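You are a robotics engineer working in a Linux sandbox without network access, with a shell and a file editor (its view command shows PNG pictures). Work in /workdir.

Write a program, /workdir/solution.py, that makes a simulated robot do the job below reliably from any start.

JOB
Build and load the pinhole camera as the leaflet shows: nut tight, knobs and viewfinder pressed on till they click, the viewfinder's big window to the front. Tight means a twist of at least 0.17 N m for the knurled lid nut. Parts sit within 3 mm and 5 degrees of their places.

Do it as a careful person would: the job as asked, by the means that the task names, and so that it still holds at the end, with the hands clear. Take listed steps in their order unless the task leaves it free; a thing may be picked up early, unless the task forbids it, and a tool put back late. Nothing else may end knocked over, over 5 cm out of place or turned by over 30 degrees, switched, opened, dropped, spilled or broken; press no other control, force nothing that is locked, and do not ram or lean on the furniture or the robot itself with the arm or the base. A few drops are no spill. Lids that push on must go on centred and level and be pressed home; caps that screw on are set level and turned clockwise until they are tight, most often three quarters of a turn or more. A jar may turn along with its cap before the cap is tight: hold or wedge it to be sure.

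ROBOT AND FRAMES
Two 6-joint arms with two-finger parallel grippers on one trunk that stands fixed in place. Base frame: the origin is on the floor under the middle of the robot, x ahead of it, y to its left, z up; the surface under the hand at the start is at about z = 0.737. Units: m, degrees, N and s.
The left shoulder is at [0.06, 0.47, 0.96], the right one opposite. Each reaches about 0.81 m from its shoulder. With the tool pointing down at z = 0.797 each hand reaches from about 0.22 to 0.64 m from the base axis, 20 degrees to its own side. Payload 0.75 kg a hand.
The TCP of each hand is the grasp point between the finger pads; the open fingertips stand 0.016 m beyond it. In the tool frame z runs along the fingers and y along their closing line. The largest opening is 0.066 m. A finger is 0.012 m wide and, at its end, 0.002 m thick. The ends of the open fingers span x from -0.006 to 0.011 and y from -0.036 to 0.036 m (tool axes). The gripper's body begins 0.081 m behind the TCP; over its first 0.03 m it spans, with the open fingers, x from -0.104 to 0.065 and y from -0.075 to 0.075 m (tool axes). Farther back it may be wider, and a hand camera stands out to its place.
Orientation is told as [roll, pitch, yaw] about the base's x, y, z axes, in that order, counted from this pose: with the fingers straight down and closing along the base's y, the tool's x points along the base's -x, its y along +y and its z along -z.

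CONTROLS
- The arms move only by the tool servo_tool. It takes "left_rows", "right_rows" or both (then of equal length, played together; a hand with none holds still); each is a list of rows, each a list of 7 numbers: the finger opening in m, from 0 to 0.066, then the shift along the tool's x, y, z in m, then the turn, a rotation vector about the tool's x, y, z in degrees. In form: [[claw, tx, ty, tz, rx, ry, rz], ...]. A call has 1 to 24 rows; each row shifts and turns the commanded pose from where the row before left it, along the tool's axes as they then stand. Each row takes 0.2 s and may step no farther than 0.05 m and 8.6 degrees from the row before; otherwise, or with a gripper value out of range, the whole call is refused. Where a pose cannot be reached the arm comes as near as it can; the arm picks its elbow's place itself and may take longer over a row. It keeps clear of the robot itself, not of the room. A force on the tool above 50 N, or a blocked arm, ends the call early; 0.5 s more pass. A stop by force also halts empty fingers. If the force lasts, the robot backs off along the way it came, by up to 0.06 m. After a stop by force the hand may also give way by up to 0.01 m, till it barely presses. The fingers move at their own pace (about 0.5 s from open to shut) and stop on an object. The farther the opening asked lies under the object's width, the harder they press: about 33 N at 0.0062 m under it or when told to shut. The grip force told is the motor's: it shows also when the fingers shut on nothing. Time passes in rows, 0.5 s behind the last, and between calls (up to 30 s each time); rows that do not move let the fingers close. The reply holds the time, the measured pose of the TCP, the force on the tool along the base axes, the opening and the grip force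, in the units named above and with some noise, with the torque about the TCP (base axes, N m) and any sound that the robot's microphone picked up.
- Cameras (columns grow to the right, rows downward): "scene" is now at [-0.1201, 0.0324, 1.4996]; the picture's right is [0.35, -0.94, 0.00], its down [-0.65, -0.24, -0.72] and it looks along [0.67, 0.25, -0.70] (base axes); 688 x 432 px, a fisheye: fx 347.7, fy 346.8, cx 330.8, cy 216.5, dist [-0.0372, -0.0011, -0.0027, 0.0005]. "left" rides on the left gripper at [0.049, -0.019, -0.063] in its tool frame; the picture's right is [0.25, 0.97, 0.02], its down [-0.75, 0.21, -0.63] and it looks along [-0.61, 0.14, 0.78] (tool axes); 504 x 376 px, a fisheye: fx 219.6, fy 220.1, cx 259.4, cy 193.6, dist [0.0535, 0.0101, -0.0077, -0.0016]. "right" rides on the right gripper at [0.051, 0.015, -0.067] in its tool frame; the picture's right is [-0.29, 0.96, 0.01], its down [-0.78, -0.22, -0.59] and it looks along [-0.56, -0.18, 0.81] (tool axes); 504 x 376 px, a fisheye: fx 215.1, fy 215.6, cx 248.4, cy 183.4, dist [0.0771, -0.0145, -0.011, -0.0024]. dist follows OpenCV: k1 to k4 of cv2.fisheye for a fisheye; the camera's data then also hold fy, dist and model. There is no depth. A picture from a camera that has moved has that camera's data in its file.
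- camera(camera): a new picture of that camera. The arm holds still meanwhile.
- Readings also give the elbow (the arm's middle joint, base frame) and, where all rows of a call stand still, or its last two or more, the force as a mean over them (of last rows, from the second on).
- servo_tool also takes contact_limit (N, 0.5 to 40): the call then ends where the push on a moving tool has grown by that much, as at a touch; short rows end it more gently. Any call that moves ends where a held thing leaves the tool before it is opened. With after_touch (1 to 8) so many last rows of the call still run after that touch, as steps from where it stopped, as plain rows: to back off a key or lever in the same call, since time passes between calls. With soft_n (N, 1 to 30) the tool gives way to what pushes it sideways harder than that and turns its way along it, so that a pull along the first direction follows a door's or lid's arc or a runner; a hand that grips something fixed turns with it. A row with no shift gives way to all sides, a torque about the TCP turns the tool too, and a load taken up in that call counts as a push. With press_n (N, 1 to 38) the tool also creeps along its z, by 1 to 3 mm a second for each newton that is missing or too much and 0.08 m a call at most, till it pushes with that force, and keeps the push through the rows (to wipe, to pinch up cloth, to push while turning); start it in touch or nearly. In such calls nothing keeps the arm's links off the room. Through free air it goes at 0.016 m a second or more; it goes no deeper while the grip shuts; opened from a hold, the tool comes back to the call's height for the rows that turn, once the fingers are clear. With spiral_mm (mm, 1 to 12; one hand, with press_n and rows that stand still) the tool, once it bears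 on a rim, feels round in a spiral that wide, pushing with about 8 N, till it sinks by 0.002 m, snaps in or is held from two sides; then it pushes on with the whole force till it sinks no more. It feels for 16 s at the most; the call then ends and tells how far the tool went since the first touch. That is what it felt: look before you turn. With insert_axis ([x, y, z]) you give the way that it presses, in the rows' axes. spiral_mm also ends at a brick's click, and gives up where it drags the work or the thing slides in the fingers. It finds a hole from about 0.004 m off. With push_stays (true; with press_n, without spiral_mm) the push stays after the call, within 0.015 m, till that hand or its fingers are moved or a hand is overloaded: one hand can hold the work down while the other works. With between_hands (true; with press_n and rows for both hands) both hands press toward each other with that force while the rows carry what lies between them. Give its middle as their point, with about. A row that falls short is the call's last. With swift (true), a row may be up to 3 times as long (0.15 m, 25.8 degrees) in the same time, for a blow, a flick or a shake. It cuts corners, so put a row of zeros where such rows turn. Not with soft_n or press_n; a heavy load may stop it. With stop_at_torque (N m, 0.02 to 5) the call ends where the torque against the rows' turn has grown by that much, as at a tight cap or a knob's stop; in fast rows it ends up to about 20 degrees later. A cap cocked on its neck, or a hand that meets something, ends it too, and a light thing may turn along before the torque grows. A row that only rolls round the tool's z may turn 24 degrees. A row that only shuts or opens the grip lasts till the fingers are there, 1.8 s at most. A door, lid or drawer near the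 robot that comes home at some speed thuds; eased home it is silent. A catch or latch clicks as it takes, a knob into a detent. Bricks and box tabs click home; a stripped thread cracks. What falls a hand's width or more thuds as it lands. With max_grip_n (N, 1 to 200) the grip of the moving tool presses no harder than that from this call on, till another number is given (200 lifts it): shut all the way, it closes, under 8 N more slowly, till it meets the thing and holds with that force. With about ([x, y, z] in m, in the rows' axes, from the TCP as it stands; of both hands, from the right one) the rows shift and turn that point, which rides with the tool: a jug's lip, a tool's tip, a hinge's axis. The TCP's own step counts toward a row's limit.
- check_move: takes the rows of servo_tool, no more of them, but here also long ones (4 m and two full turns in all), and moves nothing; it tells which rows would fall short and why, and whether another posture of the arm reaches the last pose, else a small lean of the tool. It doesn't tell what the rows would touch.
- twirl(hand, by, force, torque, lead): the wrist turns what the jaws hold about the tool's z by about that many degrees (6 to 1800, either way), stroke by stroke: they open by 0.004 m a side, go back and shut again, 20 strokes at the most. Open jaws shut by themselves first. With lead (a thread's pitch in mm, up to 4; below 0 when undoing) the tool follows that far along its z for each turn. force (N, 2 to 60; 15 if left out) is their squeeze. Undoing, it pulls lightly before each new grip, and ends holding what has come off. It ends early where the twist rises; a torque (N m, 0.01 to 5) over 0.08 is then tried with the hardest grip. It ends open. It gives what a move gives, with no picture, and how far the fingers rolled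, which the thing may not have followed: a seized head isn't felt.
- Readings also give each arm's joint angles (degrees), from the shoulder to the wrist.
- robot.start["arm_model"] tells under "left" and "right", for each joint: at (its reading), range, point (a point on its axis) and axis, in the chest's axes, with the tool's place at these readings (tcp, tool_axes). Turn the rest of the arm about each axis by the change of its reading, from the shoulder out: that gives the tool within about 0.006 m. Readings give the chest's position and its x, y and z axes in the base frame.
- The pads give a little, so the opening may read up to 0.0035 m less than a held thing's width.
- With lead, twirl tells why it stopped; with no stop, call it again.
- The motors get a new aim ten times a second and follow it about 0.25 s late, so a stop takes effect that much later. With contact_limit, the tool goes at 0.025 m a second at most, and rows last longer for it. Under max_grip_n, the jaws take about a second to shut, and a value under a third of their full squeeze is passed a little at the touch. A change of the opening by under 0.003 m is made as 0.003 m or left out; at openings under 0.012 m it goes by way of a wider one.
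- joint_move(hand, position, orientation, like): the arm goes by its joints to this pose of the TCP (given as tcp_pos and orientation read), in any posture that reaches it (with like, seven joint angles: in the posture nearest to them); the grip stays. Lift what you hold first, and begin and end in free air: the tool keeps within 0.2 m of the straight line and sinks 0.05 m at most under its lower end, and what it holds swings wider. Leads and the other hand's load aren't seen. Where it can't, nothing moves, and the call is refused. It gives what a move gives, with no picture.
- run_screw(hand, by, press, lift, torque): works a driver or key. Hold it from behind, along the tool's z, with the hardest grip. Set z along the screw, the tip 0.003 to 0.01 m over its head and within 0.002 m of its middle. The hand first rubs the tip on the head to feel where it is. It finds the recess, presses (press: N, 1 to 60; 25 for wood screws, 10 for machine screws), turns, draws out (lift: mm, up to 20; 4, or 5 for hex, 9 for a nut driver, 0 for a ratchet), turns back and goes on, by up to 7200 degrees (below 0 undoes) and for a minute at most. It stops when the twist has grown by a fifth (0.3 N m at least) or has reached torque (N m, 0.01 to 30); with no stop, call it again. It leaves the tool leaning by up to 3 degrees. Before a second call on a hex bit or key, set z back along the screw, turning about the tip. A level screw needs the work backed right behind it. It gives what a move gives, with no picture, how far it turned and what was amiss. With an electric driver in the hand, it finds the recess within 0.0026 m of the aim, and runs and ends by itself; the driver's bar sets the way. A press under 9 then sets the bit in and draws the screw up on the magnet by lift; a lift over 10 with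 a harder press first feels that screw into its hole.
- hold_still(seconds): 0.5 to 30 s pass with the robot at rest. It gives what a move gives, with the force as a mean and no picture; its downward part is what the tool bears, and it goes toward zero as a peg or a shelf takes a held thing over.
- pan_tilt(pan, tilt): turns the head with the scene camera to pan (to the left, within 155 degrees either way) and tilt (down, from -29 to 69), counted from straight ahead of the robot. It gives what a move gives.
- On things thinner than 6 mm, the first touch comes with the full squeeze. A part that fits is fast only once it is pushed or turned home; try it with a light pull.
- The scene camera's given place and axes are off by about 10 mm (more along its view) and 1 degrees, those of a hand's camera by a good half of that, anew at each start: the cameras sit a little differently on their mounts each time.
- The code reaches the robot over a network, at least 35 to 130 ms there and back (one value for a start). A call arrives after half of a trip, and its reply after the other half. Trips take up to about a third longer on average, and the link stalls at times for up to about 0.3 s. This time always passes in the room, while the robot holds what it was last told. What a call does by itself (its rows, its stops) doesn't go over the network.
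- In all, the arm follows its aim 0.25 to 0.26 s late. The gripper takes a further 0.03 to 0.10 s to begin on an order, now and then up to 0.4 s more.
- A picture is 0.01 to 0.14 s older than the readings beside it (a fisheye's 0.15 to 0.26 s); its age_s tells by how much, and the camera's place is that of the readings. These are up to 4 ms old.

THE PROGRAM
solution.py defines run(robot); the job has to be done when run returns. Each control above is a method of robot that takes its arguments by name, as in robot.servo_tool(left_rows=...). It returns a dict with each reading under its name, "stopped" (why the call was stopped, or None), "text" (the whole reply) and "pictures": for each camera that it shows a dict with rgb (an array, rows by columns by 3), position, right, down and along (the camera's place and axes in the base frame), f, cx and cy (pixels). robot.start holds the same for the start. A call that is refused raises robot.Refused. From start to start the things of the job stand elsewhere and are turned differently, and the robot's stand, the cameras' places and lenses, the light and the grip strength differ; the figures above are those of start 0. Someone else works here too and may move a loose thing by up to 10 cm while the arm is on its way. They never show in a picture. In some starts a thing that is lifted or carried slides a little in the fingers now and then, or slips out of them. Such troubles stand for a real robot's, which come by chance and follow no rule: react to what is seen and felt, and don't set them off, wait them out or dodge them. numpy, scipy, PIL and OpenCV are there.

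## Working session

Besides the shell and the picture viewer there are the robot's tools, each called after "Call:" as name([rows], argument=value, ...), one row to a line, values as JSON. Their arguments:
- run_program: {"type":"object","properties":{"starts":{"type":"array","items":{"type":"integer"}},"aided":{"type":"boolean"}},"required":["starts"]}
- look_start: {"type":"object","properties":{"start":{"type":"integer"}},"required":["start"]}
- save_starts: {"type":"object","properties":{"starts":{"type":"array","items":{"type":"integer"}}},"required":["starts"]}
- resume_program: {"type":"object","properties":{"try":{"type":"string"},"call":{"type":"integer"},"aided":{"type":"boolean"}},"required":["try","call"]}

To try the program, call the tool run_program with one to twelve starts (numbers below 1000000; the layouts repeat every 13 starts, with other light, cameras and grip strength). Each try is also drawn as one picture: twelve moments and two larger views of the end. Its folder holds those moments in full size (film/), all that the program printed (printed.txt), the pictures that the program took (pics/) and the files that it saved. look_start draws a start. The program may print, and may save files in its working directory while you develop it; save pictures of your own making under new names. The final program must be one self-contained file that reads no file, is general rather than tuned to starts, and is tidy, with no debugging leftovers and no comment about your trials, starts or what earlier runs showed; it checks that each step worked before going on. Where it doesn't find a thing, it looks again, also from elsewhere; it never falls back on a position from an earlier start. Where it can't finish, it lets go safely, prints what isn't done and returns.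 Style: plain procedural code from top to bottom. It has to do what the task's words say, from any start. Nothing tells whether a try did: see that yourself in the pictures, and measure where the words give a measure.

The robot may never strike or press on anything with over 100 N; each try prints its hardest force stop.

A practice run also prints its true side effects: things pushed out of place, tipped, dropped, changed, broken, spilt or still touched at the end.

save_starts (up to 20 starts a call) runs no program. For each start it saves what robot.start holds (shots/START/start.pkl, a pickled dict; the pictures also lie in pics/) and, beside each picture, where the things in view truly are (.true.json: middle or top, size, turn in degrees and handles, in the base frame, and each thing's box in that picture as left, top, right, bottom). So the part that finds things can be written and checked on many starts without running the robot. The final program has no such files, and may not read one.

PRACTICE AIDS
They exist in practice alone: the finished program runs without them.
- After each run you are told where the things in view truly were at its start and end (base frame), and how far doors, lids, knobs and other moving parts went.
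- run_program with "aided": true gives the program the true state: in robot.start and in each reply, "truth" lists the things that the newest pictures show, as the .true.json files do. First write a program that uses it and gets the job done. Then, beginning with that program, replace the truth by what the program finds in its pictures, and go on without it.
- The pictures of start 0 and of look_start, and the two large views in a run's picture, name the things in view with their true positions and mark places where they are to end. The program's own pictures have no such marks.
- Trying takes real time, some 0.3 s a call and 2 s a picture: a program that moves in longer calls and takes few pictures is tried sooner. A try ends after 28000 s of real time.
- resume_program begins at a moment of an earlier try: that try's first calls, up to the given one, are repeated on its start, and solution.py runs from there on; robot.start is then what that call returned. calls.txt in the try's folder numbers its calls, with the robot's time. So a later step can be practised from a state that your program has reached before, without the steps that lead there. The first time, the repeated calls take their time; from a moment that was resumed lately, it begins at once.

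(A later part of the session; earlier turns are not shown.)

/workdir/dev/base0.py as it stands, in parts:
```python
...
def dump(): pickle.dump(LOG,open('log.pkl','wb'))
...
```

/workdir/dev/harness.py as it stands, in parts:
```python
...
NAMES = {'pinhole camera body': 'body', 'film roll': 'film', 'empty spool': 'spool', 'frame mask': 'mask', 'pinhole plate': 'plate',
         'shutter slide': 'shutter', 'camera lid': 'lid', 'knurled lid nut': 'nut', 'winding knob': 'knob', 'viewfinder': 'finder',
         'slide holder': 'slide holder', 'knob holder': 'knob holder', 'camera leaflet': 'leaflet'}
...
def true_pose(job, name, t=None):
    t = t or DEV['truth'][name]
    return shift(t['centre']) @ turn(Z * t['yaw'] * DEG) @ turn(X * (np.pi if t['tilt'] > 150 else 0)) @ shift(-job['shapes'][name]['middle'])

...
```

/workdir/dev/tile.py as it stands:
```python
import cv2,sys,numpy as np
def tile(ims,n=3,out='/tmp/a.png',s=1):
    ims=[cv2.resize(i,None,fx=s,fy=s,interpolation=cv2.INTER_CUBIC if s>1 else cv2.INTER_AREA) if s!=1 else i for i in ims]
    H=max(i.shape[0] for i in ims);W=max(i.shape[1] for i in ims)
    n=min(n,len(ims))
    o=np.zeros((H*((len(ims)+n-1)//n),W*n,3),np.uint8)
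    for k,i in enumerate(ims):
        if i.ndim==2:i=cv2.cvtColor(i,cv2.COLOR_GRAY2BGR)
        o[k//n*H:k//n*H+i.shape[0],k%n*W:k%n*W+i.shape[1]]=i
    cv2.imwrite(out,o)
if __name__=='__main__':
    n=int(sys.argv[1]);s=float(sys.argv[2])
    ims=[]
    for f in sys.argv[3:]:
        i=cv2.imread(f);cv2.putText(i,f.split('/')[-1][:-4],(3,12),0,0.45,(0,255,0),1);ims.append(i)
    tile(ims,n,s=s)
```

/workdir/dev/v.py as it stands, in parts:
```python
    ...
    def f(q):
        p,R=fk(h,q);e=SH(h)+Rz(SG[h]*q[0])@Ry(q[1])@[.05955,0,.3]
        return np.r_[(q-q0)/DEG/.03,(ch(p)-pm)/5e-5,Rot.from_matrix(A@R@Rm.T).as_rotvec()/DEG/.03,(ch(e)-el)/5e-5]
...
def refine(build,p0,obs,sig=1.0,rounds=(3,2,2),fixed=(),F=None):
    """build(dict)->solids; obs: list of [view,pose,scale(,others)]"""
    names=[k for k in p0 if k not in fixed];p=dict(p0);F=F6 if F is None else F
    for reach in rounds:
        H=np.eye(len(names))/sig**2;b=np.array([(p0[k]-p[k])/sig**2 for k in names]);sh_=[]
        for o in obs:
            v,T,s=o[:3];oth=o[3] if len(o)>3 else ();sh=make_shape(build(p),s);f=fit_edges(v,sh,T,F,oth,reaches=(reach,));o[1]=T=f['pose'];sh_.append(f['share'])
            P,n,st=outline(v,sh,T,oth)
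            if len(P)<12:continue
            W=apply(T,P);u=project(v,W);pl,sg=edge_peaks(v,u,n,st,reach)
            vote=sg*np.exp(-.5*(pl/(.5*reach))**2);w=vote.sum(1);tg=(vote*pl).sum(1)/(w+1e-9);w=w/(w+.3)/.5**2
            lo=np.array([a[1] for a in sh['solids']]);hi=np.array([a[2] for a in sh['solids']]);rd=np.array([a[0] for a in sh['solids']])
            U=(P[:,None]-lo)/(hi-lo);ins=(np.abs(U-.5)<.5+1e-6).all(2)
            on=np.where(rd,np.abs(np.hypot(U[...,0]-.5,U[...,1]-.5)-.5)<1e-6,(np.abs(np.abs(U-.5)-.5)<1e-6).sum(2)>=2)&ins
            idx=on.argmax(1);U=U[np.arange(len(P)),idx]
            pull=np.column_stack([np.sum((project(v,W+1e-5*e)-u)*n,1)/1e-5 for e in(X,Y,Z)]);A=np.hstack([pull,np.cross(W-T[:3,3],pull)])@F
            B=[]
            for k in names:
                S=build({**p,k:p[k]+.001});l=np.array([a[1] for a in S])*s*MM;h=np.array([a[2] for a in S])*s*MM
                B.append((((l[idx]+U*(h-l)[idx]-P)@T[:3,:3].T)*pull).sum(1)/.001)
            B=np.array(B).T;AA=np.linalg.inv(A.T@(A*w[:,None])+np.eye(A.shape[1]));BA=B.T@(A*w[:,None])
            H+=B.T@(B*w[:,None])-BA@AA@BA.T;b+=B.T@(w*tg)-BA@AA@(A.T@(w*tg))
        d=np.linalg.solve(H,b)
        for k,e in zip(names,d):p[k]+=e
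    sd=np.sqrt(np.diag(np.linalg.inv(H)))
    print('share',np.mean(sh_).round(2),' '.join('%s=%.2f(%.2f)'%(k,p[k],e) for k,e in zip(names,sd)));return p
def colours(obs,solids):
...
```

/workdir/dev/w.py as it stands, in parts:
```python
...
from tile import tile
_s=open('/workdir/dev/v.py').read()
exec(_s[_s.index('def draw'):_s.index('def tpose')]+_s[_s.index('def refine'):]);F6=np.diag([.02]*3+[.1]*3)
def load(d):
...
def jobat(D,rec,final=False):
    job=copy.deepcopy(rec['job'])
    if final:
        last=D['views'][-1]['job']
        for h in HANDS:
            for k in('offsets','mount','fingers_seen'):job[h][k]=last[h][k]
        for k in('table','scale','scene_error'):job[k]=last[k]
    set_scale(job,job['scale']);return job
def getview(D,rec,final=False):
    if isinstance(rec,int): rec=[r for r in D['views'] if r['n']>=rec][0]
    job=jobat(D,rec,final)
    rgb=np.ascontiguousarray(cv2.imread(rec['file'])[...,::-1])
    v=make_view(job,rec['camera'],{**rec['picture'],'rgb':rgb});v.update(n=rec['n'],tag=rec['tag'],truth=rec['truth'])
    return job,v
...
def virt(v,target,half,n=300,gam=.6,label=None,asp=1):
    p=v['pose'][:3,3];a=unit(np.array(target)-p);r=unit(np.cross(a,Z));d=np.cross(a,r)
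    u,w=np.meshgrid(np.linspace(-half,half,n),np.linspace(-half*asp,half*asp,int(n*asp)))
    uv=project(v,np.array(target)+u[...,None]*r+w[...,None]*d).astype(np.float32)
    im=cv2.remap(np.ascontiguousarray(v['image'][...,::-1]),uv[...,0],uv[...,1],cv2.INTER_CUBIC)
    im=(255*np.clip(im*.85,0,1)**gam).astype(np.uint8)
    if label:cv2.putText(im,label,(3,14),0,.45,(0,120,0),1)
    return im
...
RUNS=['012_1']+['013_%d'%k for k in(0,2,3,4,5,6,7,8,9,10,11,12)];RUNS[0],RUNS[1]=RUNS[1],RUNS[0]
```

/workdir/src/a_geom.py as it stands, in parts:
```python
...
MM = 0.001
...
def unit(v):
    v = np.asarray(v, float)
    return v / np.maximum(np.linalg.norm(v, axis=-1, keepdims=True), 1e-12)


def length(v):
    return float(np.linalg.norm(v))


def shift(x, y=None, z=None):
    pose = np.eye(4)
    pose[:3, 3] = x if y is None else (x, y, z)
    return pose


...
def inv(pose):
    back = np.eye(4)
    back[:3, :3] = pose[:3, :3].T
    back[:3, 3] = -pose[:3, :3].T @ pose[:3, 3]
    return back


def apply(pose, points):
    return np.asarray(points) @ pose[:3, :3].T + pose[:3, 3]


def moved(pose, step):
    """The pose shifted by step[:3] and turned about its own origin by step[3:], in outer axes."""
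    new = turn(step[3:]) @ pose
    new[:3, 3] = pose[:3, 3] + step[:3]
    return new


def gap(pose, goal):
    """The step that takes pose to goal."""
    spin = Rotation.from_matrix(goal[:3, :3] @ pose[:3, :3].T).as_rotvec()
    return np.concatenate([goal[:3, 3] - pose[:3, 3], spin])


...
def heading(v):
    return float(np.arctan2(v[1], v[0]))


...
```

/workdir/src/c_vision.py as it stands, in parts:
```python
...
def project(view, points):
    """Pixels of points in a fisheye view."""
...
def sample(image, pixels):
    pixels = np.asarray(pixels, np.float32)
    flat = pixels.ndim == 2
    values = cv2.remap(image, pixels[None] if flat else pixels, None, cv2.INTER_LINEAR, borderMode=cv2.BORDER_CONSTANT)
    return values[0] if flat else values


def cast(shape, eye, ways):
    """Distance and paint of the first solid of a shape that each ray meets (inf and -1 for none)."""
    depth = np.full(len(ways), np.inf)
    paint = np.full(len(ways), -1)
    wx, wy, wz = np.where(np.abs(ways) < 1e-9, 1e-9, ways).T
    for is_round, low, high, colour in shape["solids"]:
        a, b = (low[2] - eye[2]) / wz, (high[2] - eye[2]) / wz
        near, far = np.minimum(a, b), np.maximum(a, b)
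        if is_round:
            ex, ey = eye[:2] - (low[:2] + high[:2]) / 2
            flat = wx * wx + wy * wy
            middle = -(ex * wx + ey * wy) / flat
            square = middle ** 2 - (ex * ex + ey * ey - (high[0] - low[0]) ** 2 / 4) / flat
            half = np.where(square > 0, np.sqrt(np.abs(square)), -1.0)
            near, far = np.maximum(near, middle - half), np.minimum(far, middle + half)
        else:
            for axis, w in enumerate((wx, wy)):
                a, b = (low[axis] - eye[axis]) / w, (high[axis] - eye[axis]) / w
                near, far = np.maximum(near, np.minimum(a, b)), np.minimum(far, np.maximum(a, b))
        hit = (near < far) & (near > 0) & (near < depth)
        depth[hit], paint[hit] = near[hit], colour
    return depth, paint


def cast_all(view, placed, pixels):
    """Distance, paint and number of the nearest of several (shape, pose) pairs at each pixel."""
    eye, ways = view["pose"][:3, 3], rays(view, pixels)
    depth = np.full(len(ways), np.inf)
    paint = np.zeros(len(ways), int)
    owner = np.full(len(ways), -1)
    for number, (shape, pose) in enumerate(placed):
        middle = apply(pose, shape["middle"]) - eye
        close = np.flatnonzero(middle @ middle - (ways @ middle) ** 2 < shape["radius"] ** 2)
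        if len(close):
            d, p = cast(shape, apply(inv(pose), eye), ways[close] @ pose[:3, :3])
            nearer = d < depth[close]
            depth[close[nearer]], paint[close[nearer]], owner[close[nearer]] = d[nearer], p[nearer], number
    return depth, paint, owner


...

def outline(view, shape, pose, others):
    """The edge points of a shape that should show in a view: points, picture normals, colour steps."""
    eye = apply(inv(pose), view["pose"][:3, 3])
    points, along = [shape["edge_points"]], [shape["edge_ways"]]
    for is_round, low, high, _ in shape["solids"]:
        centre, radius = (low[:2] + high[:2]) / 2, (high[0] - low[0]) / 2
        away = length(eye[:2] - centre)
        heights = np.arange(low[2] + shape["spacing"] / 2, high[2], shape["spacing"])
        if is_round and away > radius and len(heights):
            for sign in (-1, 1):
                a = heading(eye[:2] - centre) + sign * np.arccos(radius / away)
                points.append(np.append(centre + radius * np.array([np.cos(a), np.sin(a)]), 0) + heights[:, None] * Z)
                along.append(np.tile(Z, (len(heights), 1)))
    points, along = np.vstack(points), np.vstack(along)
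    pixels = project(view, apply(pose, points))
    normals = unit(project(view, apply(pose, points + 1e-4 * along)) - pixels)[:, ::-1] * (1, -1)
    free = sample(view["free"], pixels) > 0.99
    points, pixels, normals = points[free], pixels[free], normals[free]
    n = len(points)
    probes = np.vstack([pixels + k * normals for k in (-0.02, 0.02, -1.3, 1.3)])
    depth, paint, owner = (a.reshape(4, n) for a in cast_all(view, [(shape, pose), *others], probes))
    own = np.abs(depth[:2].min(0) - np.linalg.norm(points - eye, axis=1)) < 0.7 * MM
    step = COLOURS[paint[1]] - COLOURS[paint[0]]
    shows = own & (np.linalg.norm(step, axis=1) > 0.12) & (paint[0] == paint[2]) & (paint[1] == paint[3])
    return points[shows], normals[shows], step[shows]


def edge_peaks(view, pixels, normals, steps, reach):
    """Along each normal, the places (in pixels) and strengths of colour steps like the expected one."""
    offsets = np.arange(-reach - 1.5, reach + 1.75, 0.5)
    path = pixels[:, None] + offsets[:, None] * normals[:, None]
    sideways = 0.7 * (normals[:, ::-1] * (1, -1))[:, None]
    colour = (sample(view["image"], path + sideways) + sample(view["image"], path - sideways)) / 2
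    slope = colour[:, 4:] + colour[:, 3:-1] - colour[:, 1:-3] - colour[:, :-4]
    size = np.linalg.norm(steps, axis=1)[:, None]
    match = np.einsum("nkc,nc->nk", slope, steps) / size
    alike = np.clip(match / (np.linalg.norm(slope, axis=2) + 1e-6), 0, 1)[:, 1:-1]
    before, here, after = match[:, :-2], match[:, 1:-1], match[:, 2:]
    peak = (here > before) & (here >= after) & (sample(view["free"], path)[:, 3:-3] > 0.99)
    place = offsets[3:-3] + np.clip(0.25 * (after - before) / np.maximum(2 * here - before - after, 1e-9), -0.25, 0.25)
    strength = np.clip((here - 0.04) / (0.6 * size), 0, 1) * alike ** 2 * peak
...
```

View /tmp/a.png

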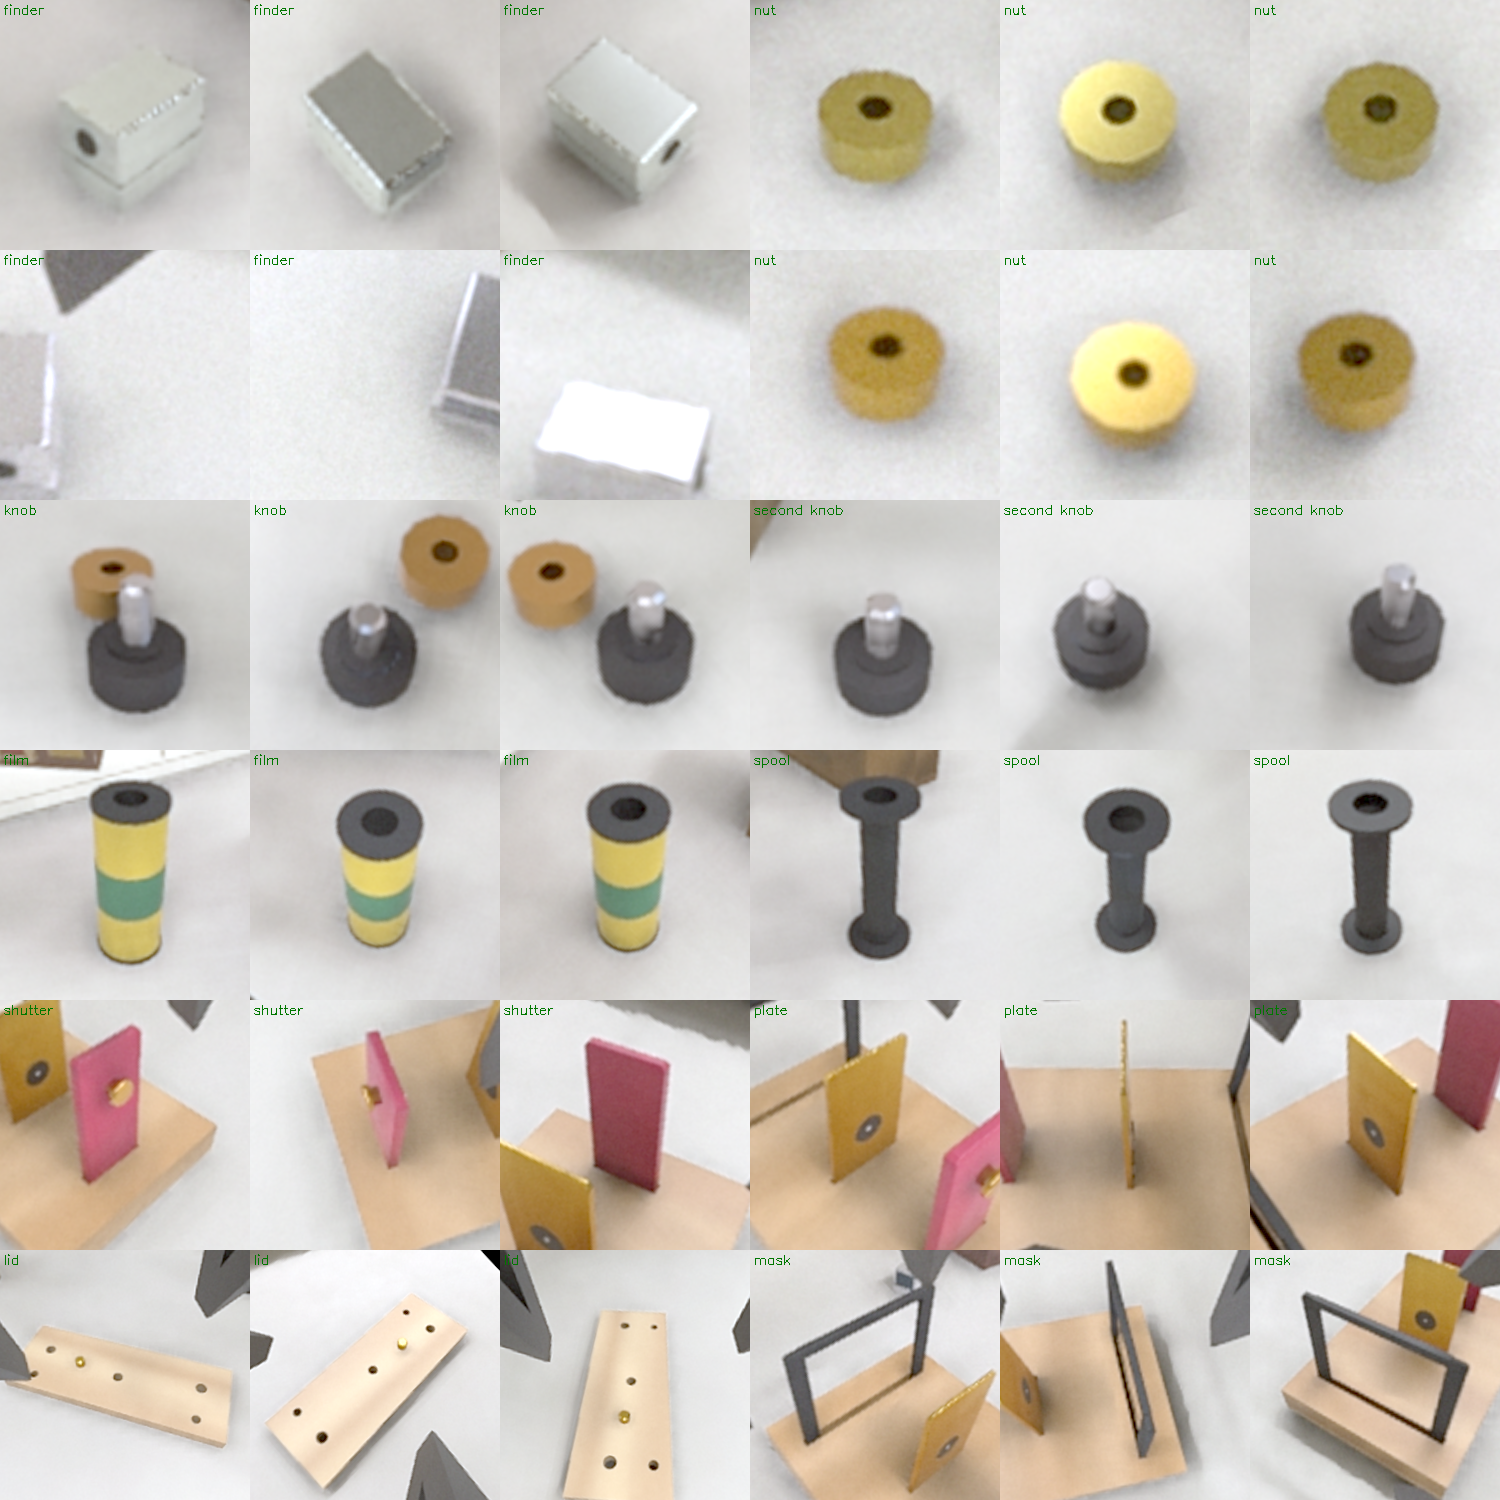

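```bash
cd /workdir && cat >> dev/w.py <<'E'
def truthat(D,n,name):
    best=None
    for k,_,_,r in D['calls']:
        for t in r.get('truth') or []:
            if NAMES.get(t['name'])==name and (best is None or abs(k-n)<best[0]):best=(abs(k-n),t)
    return best and best[1]
def offset(D):
    job=jobat(D,D['views'][-1]);return apply(job['places']['body'],np.array([0,-4,45.5])*MM*job['scale'])-D['truth']['body']['centre']
E
cat > /tmp/t.py <<'E'
exec(open('/workdir/dev/w.py').read())
cols=[]
for r in RUNS:
    D=load(r);off=offset(D);ims=[];far=[]
    for rec in D['views'][2:]:
        p=np.array(truthat(D,rec['n'],'finder')['centre'])+off*(rec['camera']!='scene')
        if rec['tag'] in('finder','scene','sweep','body'):
            job,v=getview(D,rec,True);d=length(p-v['pose'][:3,3]);sl=np.degrees(np.arcsin((v['pose'][2,3]-p[2])/d))
            ok=sample(v['free'],project(v,p[None]))[0]>.9
            im=virt(v,p,.05 if rec['tag']=='scene' else .028,125,.8,'%.2f %d'%(d,sl))
            if rec['tag']=='finder' or (rec['tag']=='scene' and not ims):ims.append(im)
            elif ok and rec['tag']!='scene':far.append((rec['tag']!='sweep',d,im))
    ims+=[f[2] for f in sorted(far,key=lambda f:f[:2])];ims+=[ims[0]*0]*8;cols.append(np.vstack(ims[:8]))
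tile(cols,13)
E
python3 /tmp/t.py
```

```text
(no output)
```

View /tmp/a.png

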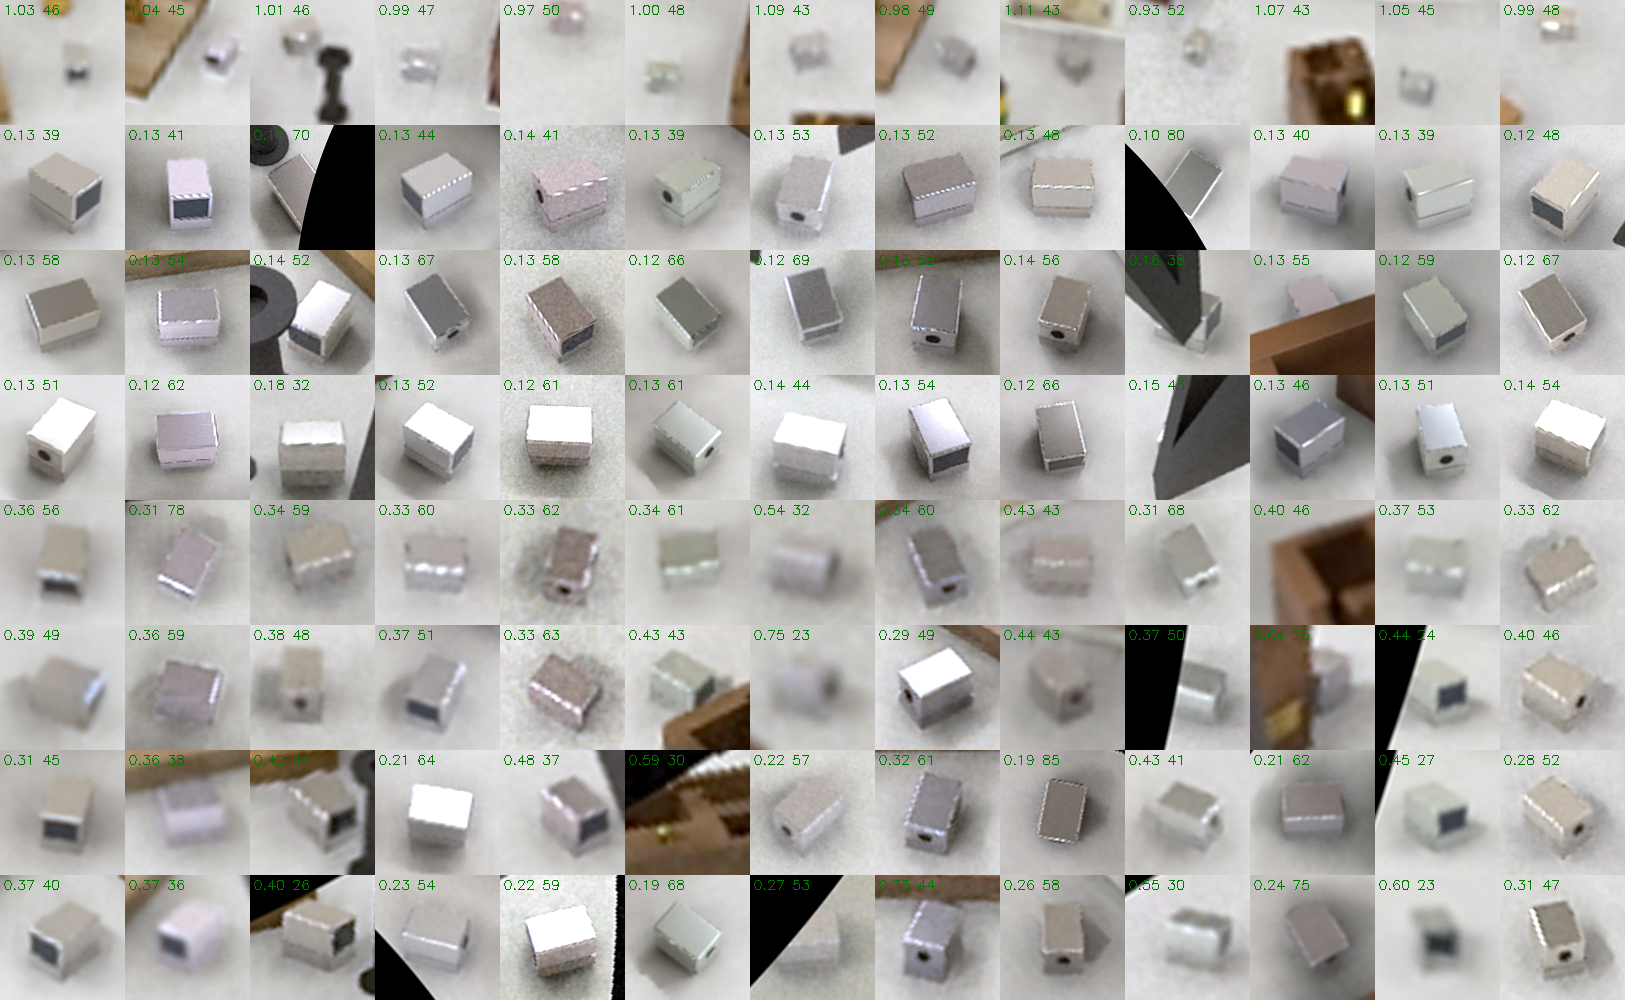

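```bash
cd /workdir && cat > src/b_shapes.py <<'E'
# ---------------------------------------------------------------- the kit's shapes, in mm at nominal size

PAINTS = {                      # colour relative to the table top
    "table": (0.92, 0.92, 0.92), "wood": (0.44, 0.32, 0.23), "hollow": (0.06, 0.04, 0.02),
    "brass": (0.6, 0.45, 0.11), "pale": (0.73, 0.6, 0.47), "steel": (0.25, 0.24, 0.24),
    "black": (0.17, 0.17, 0.18), "yellow": (0.85, 0.7, 0.15), "green": (0.12, 0.42, 0.22), "red": (0.65, 0.14, 0.16),
    "beech": (0.95, 0.75, 0.52), "oak": (0.75, 0.57, 0.37), "chrome": (0.7, 0.7, 0.7), "shade": (0.25, 0.2, 0.13),
}
COLOURS = np.array(list(PAINTS.values()))
CHROME = list(PAINTS).index("chrome")
EDGE_NOISE = 0.35               # pixels
TOP = 70.6                      # the body's rim


def box(x0, x1, y0, y1, z0, z1, paint):
    return [(None, (x0, y0, z0), (x1, y1, z1), paint)]


def rod(x, y, radius, z0, z1, paint):
    return [(2, (x - radius, y - radius, z0), (x + radius, y + radius, z1), paint)]


def boss(z, radius, y0, y1, paint):
    return [(1, (-radius, y0, z - radius), (radius, y1, z + radius), paint)]


def opening(x0, x1, y0, y1, paint="hollow", layer=1):
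    return box(x0, x1, y0, y1, TOP - 1, TOP + 0.02 * layer, paint)


def mirrored(solids):
    return solids + [(axis, (-hi[0], *lo[1:]), (-lo[0], *hi[1:]), paint) for axis, lo, hi, paint in solids]


SOLIDS = {
    "body": box(-75, 75, -28, 28, 0, TOP, "wood") + opening(-33, 33, -22.9, -7.15) + opening(-33, 33, 2.15, 23)
    + rod(0, -2.5, 2.9, TOP, 88.7, "brass") + box(31, 65.4, -28.3, -27, 14, 26, "brass")
    + mirrored(opening(42.6, 69.67, -7.5, 19.5) + opening(32, 42, 15.15, 23) + opening(41, 43, 15.15, 19.5)
               + opening(32, 35.56, 7.55, 11.47) + rod(56.35, -18.2, 1.8, TOP, 76.3, "brass")
               + opening(15.5, 19.1, -22.9, -17, "steel", 2) + opening(12.45, 16, -20.05, -17, "steel", 2)
               + box(14.1, 18, -35.8, -28, 14.7, 60.8, "pale") + box(10.6, 15, -35.8, -33.1, 14.7, 60.8, "pale")),
#PARTS
}
SOLIDS["second knob"] = SOLIDS.get("knob", SOLIDS["body"])


def make_shape(solids, scale):
    """Solids in metres (boxes, and rods along an axis), with points along all their edges."""
    solids = [(axis, np.array(lo) * scale * MM, np.array(hi) * scale * MM, list(PAINTS).index(p)) for axis, lo, hi, p in solids]
    lows, highs = np.array([s[1] for s in solids]), np.array([s[2] for s in solids])
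    low, high = lows.min(0), highs.max(0)
    spacing = float(np.clip(length(high - low) / 80, 0.8 * MM, 2 * MM))
    points, ways = [], []
    for axis, lo, hi, _ in solids:
        if axis is not None:
            along, radius = np.eye(3)[axis], (hi[0] - lo[0]) / 2
            a = np.linspace(0, 2 * np.pi, max(12, int(2 * np.pi * radius / spacing)), endpoint=False)[:, None]
            out = np.cos(a) * X + np.sin(a) * np.cross(along, X)
            for sign in (-1, 1):
                points.append((lo + hi + sign * along * (hi - lo)) / 2 + radius * out)
                ways.append(np.cross(along, out))
            continue
        for k in range(3):
            count = int(np.ceil((hi[k] - lo[k]) / spacing))
            for first in (lo, hi):
                for second in (lo, hi):
                    p = np.zeros((count, 3))
                    p[:, k] = lo[k] + (np.arange(count) + 0.5) / count * (hi[k] - lo[k])
                    p[:, k - 1], p[:, k - 2] = first[k - 1], second[k - 2]
                    points.append(p)
                    ways.append(np.tile(np.eye(3)[k], (count, 1)))
    return {"solids": solids, "low": low, "high": high, "middle": (low + high) / 2, "radius": length(high - low) / 2 + MM,
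            "centres": (lows + highs) / 2, "halves": (highs - lows) / 2, "round": np.array([s[0] == 2 for s in solids]),
            "spacing": spacing, "edge_points": np.vstack(points), "edge_ways": np.vstack(ways)}
E
python3 - <<'E'
s=open('/workdir/src/c_vision.py').read()
a=s.index('def cast(');b=s.index('def cast_all')
s=s[:a]+'''def cast(shape, eye, ways):
    """Distance and paint of the first solid of a shape that each ray meets (inf and -1 for none)."""
    depth = np.full(len(ways), np.inf)
    paint = np.full(len(ways), -1)
    w = np.where(np.abs(ways) < 1e-9, 1e-9, ways).T.copy()
    for axis, low, high, colour in shape["solids"]:
        near, far = -np.inf, np.inf
        for k in range(3) if axis is None else [axis]:
            a, b = (low[k] - eye[k]) / w[k], (high[k] - eye[k]) / w[k]
            near, far = np.maximum(near, np.minimum(a, b)), np.minimum(far, np.maximum(a, b))
        if axis is not None:
            e, k = eye - (low + high) / 2, 3 - axis
            flat = w[0] ** 2 + w[k] ** 2
            middle = -(e[0] * w[0] + e[k] * w[k]) / flat
            square = middle ** 2 - (e[0] ** 2 + e[k] ** 2 - (high[0] - low[0]) ** 2 / 4) / flat
            half = np.where(square > 0, np.sqrt(np.abs(square)), -1.0)
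            near, far = np.maximum(near, middle - half), np.minimum(far, middle + half)
        hit = (near < far) & (near > 0) & (near < depth)
        depth[hit], paint[hit] = near[hit], colour
    return depth, paint


'''+s[b:]
a=s.index('def outline(')
s=s[:a]+'''def outline(view, shape, pose, others):
    """The edge points of a shape that should show in a view: points, picture normals, colour steps (zero for any)."""
    eye = apply(inv(pose), view["pose"][:3, 3])
    points, along = [shape["edge_points"]], [shape["edge_ways"]]
    for axis, low, high, _ in shape["solids"]:
        centre, radius = (low[:2] + high[:2]) / 2, (high[0] - low[0]) / 2
        away = length(eye[:2] - centre)
        heights = np.arange(low[2] + shape["spacing"] / 2, high[2], shape["spacing"])
        if axis == 2 and away > radius and len(heights):
            for sign in (-1, 1):
                a = heading(eye[:2] - centre) + sign * np.arccos(radius / away)
                points.append(np.append(centre + radius * np.array([np.cos(a), np.sin(a)]), 0) + heights[:, None] * Z)
                along.append(np.tile(Z, (len(heights), 1)))
    points, along = np.vstack(points), np.vstack(along)
    pixels = project(view, apply(pose, points))
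    normals = unit(project(view, apply(pose, points + 1e-4 * along)) - pixels)[:, ::-1] * (1, -1)
    free = sample(view["free"], pixels) > 0.99
    points, pixels, normals = points[free], pixels[free], normals[free]
    n = len(points)
    probes = np.vstack([pixels + k * normals for k in (-0.02, 0.02, -1.3, 1.3)])
    depth, paint, _ = (a.reshape(4, n) for a in cast_all(view, [(shape, pose), *others], probes))
    own = np.abs(depth[:2].min(0) - np.linalg.norm(points - eye, axis=1)) < 0.7 * MM
    step = COLOURS[paint[1]] - COLOURS[paint[0]]
    mirror = (paint[:2] == CHROME).any(0) & (np.linalg.norm(step, axis=1) < 0.6)
    shows = own & (mirror | (np.linalg.norm(step, axis=1) > 0.12)) & (paint[0] == paint[2]) & (paint[1] == paint[3])
    return points[shows], normals[shows], np.where(mirror[:, None], 0, step)[shows]


def edge_peaks(view, pixels, normals, steps, reach):
    """Along each normal, the places (in pixels) and strengths of colour steps like the expected one."""
    offsets = np.arange(-reach - 1.5, reach + 1.75, 0.5)
    path = pixels[:, None] + offsets[:, None] * normals[:, None]
    sideways = (normals[:, ::-1] * (1, -1))[:, None]
    colour = sum(sample(view["image"], path + k * sideways) for k in (-1.2, 0, 1.2)) / 3
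    slope = colour[:, 4:] + colour[:, 3:-1] - colour[:, 1:-3] - colour[:, :-4]
    size, whole = np.linalg.norm(steps, axis=1)[:, None], np.linalg.norm(slope, axis=2) + 1e-6
    match = np.where(size > 0, np.einsum("nkc,nc->nk", slope, steps) / np.maximum(size, 1e-6), whole)
    alike = np.clip(match / whole, 0, 1)[:, 1:-1]
    before, here, after = match[:, :-2], match[:, 1:-1], match[:, 2:]
    peak = (here > before) & (here >= after) & (sample(view["free"], path)[:, 3:-3] > 0.99)
    place = offsets[3:-3] + np.clip(0.25 * (after - before) / np.maximum(2 * here - before - after, 1e-9), -0.25, 0.25)
    strength = np.clip(np.where(size > 0, (here - 0.04) / (0.6 * size + 1e-6), (here - 0.07) / 0.2), 0, 1) * alike ** 2 * peak
    best = np.argsort(-strength, axis=1)[:, :4]
    return np.take_along_axis(place, best, 1), np.take_along_axis(strength, best, 1)


def measure_edges(view, shape, pose, others, reach):
    """For each point of the outline: the edges near it, their strengths, and how it moves with the pose."""
    points, normals, steps = outline(view, shape, pose, others)
    if not len(points):
        return np.zeros((0, 4)), np.zeros((0, 4)), np.zeros((0, 6))
    world = apply(pose, points)
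    pixels = project(view, world)
    pull = np.column_stack([np.sum((project(view, world + 1e-5 * e) - pixels) * normals, 1) / 1e-5 for e in (X, Y, Z)])
    return *edge_peaks(view, pixels, normals, steps, reach), np.hstack([pull, np.cross(world - pose[:3, 3], pull)])


def fit_edges(views, shape, pose, freedom, others=(), reaches=(8, 4, 2), centre=None):
    """Fit a shape's pose to views. The columns of freedom are the steps (one sigma each) it may take from centre.

    Gives the pose, the share of the outline that was found, and the information matrix of the fit."""
    centre = pose if centre is None else centre
    amount = np.linalg.lstsq(freedom, gap(centre, pose), rcond=None)[0]
    found = {"pose": pose, "share": 0.0, "count": 0, "information": np.zeros((6, 6))}
    for reach in reaches:
        place, strength, full = (np.vstack(a) for a in zip(*(measure_edges(v, shape, pose, others, reach) for v in views)))
        if len(place) < 12:
            return {**found, "share": 0.0}
        slopes = full @ freedom
        worth = min(1.0, 150 / len(place)) / EDGE_NOISE ** 2
        change = np.zeros(len(amount))
        for width in reach * np.array([0.8, 0.6, 0.45, 0.35, 0.3, 0.3]):
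            miss = place - (slopes @ change)[:, None]
            vote = strength * np.exp(-0.5 * (miss / width) ** 2)
            total = vote.sum(1)
            target = (vote * place).sum(1) / (total + 1e-9)
            weight = total / (total + 0.3) * worth / max(1.0, width) ** 2
            normal_matrix = slopes.T @ (slopes * weight[:, None]) + np.eye(len(amount))
            change = np.linalg.solve(normal_matrix, slopes.T @ (weight * target) - amount)
        amount = amount + change
        pose = moved(centre, freedom @ amount)
        miss = place - (slopes @ change)[:, None]
        hit = (np.minimum(2.5 * strength, 1) * np.exp(-0.5 * (miss / (0.8 if len(views) == 1 else 1.2)) ** 2)).max(1)
        found = {"pose": pose, "share": float(hit.mean()), "count": len(place), "information": full.T @ (full * weight[:, None])}
    return found
'''
open('/workdir/src/c_vision.py','w').write(s)
s=open('/workdir/dev/v.py').read()
s=s.replace("f=fit_edges(v,sh,T,F,oth","f=fit_edges([v],sh,T,F,oth").replace("rd=np.array([a[0] for a in sh['solids']])","rd=np.array([a[0] or 0 for a in sh['solids']])")
s=s.replace("np.where(rd,np.abs(np.hypot(U[...,0]-.5,U[...,1]-.5)-.5)","np.where(rd>0,np.abs(np.hypot(U[...,0]-.5,np.where(rd==2,U[...,1],U[...,2])-.5)-.5)")
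open('/workdir/dev/v.py','w').write(s)
E
cat > dev/parts.py <<'E'
B={
'film':(lambda p:rod(0,0,p['R'],0,p['f'],'black')+rod(0,0,p['r'],p['f'],p['H']-p['f'],'yellow')+rod(0,0,p['r']+.1,p['a'],p['b'],'green')+rod(0,0,p['R'],p['H']-p['f'],p['H'],'black')+rod(0,0,p['h'],p['H']-1,p['H']+.02,'hollow'),dict(R=12.5,r=12,f=1.5,H=62,a=22,b=40,h=5)),
'spool':(lambda p:rod(0,0,p['R'],0,p['f'],'black')+rod(0,0,p['r'],p['f'],p['H']-p['f'],'black')+rod(0,0,p['R'],p['H']-p['f'],p['H'],'black')+rod(0,0,p['h'],p['H']-1,p['H']+.02,'hollow'),dict(R=12.5,r=6.5,f=1.5,H=62,h=5)),
'nut':(lambda p:rod(0,0,p['R'],0,p['H'],'brass')+rod(0,0,p['h'],-.02,p['H']+.02,'hollow'),dict(R=11,H=12,h=3)),
'knob':(lambda p:rod(0,0,p['s'],0,p['a'],'chrome')+rod(0,0,p['c'],p['a'],p['b'],'black')+rod(0,0,p['R'],p['b'],p['H'],'black'),dict(s=3.3,a=16,b=18,c=7,R=11,H=28)),
'lid':(lambda p:box(-p['L'],p['L'],-p['W'],p['W'],0,p['t'],'beech')+rod(p['px'],p['py'],p['pr'],p['t'],p['H'],'brass')+rod(0,p['sy'],p['sr'],-.02,p['t']+.02,'shade')+mirrored(rod(p['kx'],p['ky'],p['kr'],-.02,p['t']+.02,'shade')+rod(p['nx'],p['ny'],p['nr'],-.02,p['t']+.02,'shade')),dict(L=75,W=28,t=6,px=-28,py=2,pr=3,H=14,sy=-2.5,sr=3.5,kx=56.15,ky=6,kr=3.8,nx=56.35,ny=-18.2,nr=2.7)),
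'finder':(lambda p:box(-p['a'],p['a'],-p['b'],p['b'],p['z'],p['H'],'chrome')+box(-p['c'],p['c'],-p['d'],p['d'],0,p['z'],'chrome')+box(-p['w'],p['w'],-p['b']-.2,-p['b']+1,p['z0'],p['z1'],'black')+boss(p['zs'],p['r'],p['b']-1,p['b']+.2,'black'),dict(a=9,b=13,c=8.5,d=12.5,z=7,H=21,w=7,z0=9,z1=19,zs=14,r=3)),
'knob holder':(lambda p:box(-p['L'],p['L'],-p['W'],p['W'],0,p['H'],'oak'),dict(L=42,W=18,H=18)),
'slide holder':(lambda p:box(-p['L'],p['L'],-p['W'],p['W'],0,p['H'],'oak'),dict(L=45,W=62,H=16)),
'mask':(lambda p:mirrored(box(p['i'],p['L'],-p['t'],p['t'],0,p['H'],'black'))+box(-p['L'],p['L'],-p['t'],p['t'],p['H']-p['b'],p['H'],'black')+box(-p['L'],p['L'],-p['t'],p['t'],0,4,'black'),dict(L=35,i=28,t=1.5,H=64,b=4)),
'plate':(lambda p:box(-p['L'],p['L'],-p['t'],p['t'],0,p['H'],'brass')+boss(p['z'],p['r'],-p['t']-.2,p['t']+.2,'black'),dict(L=15,t=.8,H=64,z=32,r=6)),
'shutter':(lambda p:box(-p['L'],p['L'],-p['t'],p['t'],0,p['H'],'red')+boss(p['z'],p['r'],-p['k'],-p['t'],'brass'),dict(L=13,t=2,H=68,z=52,r=4.5,k=7)),
}
E
cat > /tmp/t.py <<'E'
exec(open('/workdir/dev/w.py').read());exec(open('/workdir/dev/parts.py').read())
for k,(b,p) in B.items():SOLIDS[k]=b(p)
SOLIDS['second knob']=SOLIDS['knob']
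G={};rng=np.random.default_rng(0)
F=np.diag([.01,.01,.001,.003,.003,.1])
for r in RUNS:
    D=load(r);off=offset(D);V=[getview(D,rec,True)[1] for rec in D['views'] if rec['tag'] in SOLIDS and rec['tag']!='body'];job=jobat(D,D['views'][-1]);P={};out=r
    for n in SOLIDS:
        T=true_pose(job,n);T=shift(off*(1,1,0))@T;T[2,3]+=job['table']-D['truth']['body']['foot_top_z'][0];P[n]=T
    P['body']=job['places']['body']
    G[r]=(P,job['scale'])
E
sed -i 's/T=true_pose(job,n);/T=true_pose(job,n,D["truth"][n]);/' /tmp/t.py; cat >> /tmp/t.py <<'E'
    for n in SOLIDS:
        if n=='body':continue
        tags={'slide holder':('plate',),'knob holder':('knob','second knob')}.get(n,(n,));vs=[v for v in V if v['tag'] in tags]
        oth=[(job['shapes'][m],P[m]) for m in P if m!=n];best=None
        for k in range(12):
            f=fit_edges(vs,job['shapes'][n],moved(P[n],np.r_[rng.normal(0,.004,2)*(k>0),0,0,0,0]),F if n not in('plate','mask','shutter') else np.diag([.01,.01,.001,.02,.02,.1]),oth,(12,6,3,2))
            if best is None or f['share']>best['share']:best=f
            if f['share']>.62:break
        e=gap(P[n],best['pose']);P[n]=best['pose'];out+=' %s %d(%d)'%(n[:2]+n[-1],best['share']*100,length(e[:3])/MM)
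    print(out)
pickle.dump(G,open('/tmp/G.pkl','wb'))
E
time python3 /tmp/t.py; cp /tmp/t.py dev/gt.py
```

```text
013_0 seb 79(6) fim 86(3) spl 93(2) nut 81(5) knb 76(5) lid 71(7) fir 69(3) knr 81(5) slr 82(3) mak 75(3) ple 75(4) shr 80(3)
012_1 seb 95(2) fim 96(4) spl 79(2) nut 55(2) knb 92(2) lid 66(1) fir 84(4) knr 67(1) slr 86(5) mak 89(5) ple 81(7) shr 69(6)
013_2 seb 87(4) fim 70(9) spl 68(4) nut 65(2) knb 71(2) lid 74(3) fir 81(6) knr 74(2) slr 79(7) mak 69(6) ple 68(10) shr 64(8)
013_3 seb 96(6) fim 86(3) spl 87(3) nut 68(3) knb 67(4) lid 51(5) fir 73(2) knr 60(4) slr 63(2) mak 85(1) ple 73(2) shr 74(2)
013_4 seb 74(5) fim 82(4) spl 85(2) nut 68(2) knb 70(2) lid 71(2) fir 78(4) knr 56(3) slr 75(5) mak 90(5) ple 82(6) shr 79(6)
013_5 seb 93(3) fim 94(2) spl 95(1) nut 67(2) knb 85(4) lid 80(2) fir 68(2) knr 68(2) slr 80(2) mak 90(2) ple 87(3) shr 84(3)
013_6 seb 93(5) fim 43(10) spl 90(6) nut 57(3) knb 91(5) lid 44(4) fir 64(5) knr 66(5) slr 53(2) mak 70(3) ple 72(4) shr 73(2)
013_7 seb 88(5) fim 85(3) spl 95(1) nut 69(2) knb 85(5) lid 75(1) fir 79(3) knr 66(3) slr 76(1) mak 87(2) ple 86(2) shr 82(2)
013_8 seb 83(3) fim 91(1) spl 95(2) nut 61(2) knb 80(1) lid 81(1) fir 78(2) knr 81(2) slr 88(1) mak 87(2) ple 88(2) shr 80(2)
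013_9 seb 92(5) fim 92(2) spl 93(3) nut 73(3) knb 89(5) lid 61(3) fir 79(3) knr 61(4) slr 51(3) mak 92(3) ple 90(4) shr 83(4)
013_10 seb 89(3) fim 91(2) spl 93(1) nut 57(2) knb 88(2) lid 77(2) fir 64(4) knr 75(2) slr 73(3) mak 75(2) ple 80(4) shr 85(4)
013_11 seb 92(2) fim 93(2) spl 96(1) nut 71(1) knb 75(0) lid 80(0) fir 63(4) knr 64(1) slr 63(2) mak 84(2) ple 79(3) shr 76(3)
013_12 seb 96(2) fim 94(1) spl 70(5) nut 90(7) knb 92(3) lid 74(1) fir 72(5) knr 77(0) slr 64(5) mak 84(5) ple 76(6) shr 69(4)
real	0m26.020s
user	0m23.875s
sys	0m0.532s
```

```bash
cd /workdir && cat > /tmp/t.py <<'E'
exec(open('/workdir/dev/w.py').read());exec(open('/workdir/dev/parts.py').read())
for k,(b,p) in B.items():SOLIDS[k]=b(p)
SOLIDS['second knob']=SOLIDS['knob']
G=pickle.load(open('/tmp/G.pkl','rb'));Ds={r:load(r) for r in RUNS}
F=np.diag([.002,.002,.001,.01,.01,.02])
for n in sys.argv[1:]:
    obs=[]
    for r in RUNS:
        D=Ds[r];P,s=G[r];job=jobat(D,D['views'][-1])
        for m in ((n,'second knob') if n=='knob' else (n,)):
            tags={'slide holder':('plate',),'knob holder':('knob','second knob')}.get(m,(m,))
            for rec in D['views']:
                if rec['tag'] in tags: obs.append([getview(D,rec,True)[1],P[m],s,[(job['shapes'][k],P[k]) for k in P if k!=m and length(P[k][:3,3]-P[m][:3,3])<.15]])
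    print(n,end=': ');p=refine(*B[n],obs,1.5,(5,4,3,2,2),F=F);colours(obs,B[n][0](p))
E
(python3 /tmp/t.py film spool nut knob lid > /tmp/o1 & python3 /tmp/t.py finder 'knob holder' 'slide holder' mask plate shutter > /tmp/o2; wait); cat /tmp/o1 /tmp/o2
```

```text
film: share 0.98 R=12.48(0.02) r=11.67(0.02) f=2.10(0.03) H=61.87(0.08) a=21.49(0.05) b=40.00(1.50) h=5.33(0.01)
   table [0.83 0.82 0.81] [0.08 0.09 0.1 ]
   hollow [0.05 0.05 0.04] [0.02 0.02 0.02]
   black [0.19 0.19 0.19] [0.05 0.06 0.06]
   yellow [0.79 0.62 0.14] [0.12 0.11 0.07]
   green [0.25 0.4  0.29] [0.05 0.07 0.06]
spool: share 0.98 R=12.32(0.02) r=6.36(0.01) f=1.96(0.04) H=62.62(0.08) h=5.25(0.01)
   table [0.87 0.87 0.86] [0.1 0.1 0.1]
   hollow [0.05 0.05 0.05] [0.02 0.03 0.03]
   black [0.17 0.17 0.17] [0.04 0.04 0.05]
nut: share 0.85 R=11.46(0.02) H=10.23(0.05) h=3.31(0.01)
   table [0.66 0.66 0.65] [0.16 0.15 0.15]
   hollow [0.14 0.06 0.  ] [0.05 0.04 0.02]
   brass [0.64 0.45 0.15] [0.23 0.19 0.1 ]
knob: share 0.94 s=3.20(0.01) a=13.54(0.09) b=17.24(0.07) c=7.00(1.50) R=11.04(0.01) H=27.48(0.07)
   table [0.59 0.47 0.36] [0.13 0.16 0.21]
   black [0.19 0.19 0.19] [0.05 0.05 0.06]
   chrome [0.5  0.43 0.33] [0.12 0.12 0.15]
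lid: share 0.83 L=74.40(0.08) W=28.10(0.03) t=7.43(0.05) px=-28.70(0.04) py=-0.19(0.03) pr=3.37(0.02) H=12.07(0.09) sy=-2.63(0.03) sr=3.13(0.02) kx=55.43(0.07) ky=5.73(0.03) kr=3.44(0.02) nx=55.43(0.07) ny=-18.04(0.03) nr=2.54(0.02)
   table [0.91 0.9  0.89] [0.06 0.06 0.07]
   brass [0.62 0.46 0.14] [0.17 0.16 0.12]
   beech [0.86 0.71 0.53] [0.1  0.09 0.11]
   shade [0.26 0.18 0.07] [0.1  0.09 0.08]
finder: share 0.74 a=8.74(0.01) b=12.99(0.02) c=8.85(0.02) d=12.90(0.02) z=7.68(0.03) H=20.95(0.05) w=7.89(0.05) z0=7.64(0.07) z1=17.63(0.24) zs=13.32(0.11) r=3.12(0.06)
   table [0.72 0.71 0.7 ] [0.11 0.11 0.12]
   black [0.26 0.27 0.27] [0.16 0.16 0.16]
   chrome [0.69 0.69 0.69] [0.26 0.27 0.31]
knob holder: share 0.7 L=42.08(0.04) W=18.14(0.02) H=18.12(0.04)
   table [0.84 0.82 0.8 ] [0.13 0.14 0.15]
   oak [0.59 0.46 0.32] [0.12 0.09 0.08]
slide holder: share 0.78 L=45.14(0.06) W=62.10(0.08) H=16.07(0.11)
   table [0.85 0.84 0.81] [0.04 0.05 0.05]
   oak [0.65 0.51 0.35] [0.08 0.06 0.07]
mask: share 0.9 L=35.88(0.12) i=29.16(0.10) t=1.47(0.01) H=62.99(0.30) b=3.41(0.03)
   table [0.76 0.61 0.48] [0.09 0.11 0.16]
   black [0.17 0.15 0.14] [0.03 0.03 0.04]
plate: share 0.85 L=15.31(0.06) t=0.77(0.01) H=63.56(0.31) z=31.87(0.41) r=5.79(0.04)
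   table [0.61 0.47 0.34] [0.1  0.09 0.08]
   brass [0.49 0.33 0.09] [0.08 0.07 0.06]
   black [0.19 0.15 0.1 ] [0.04 0.03 0.03]
shutter: share 0.84 L=12.96(0.05) t=2.01(0.02) H=67.60(0.31) z=51.25(0.36) r=3.47(0.05) k=7.00(0.04)
   table [0.68 0.51 0.39] [0.12 0.14 0.18]
   brass [0.49 0.3  0.1 ] [0.16 0.13 0.07]
   red [0.5  0.19 0.17] [0.13 0.07 0.08]
```

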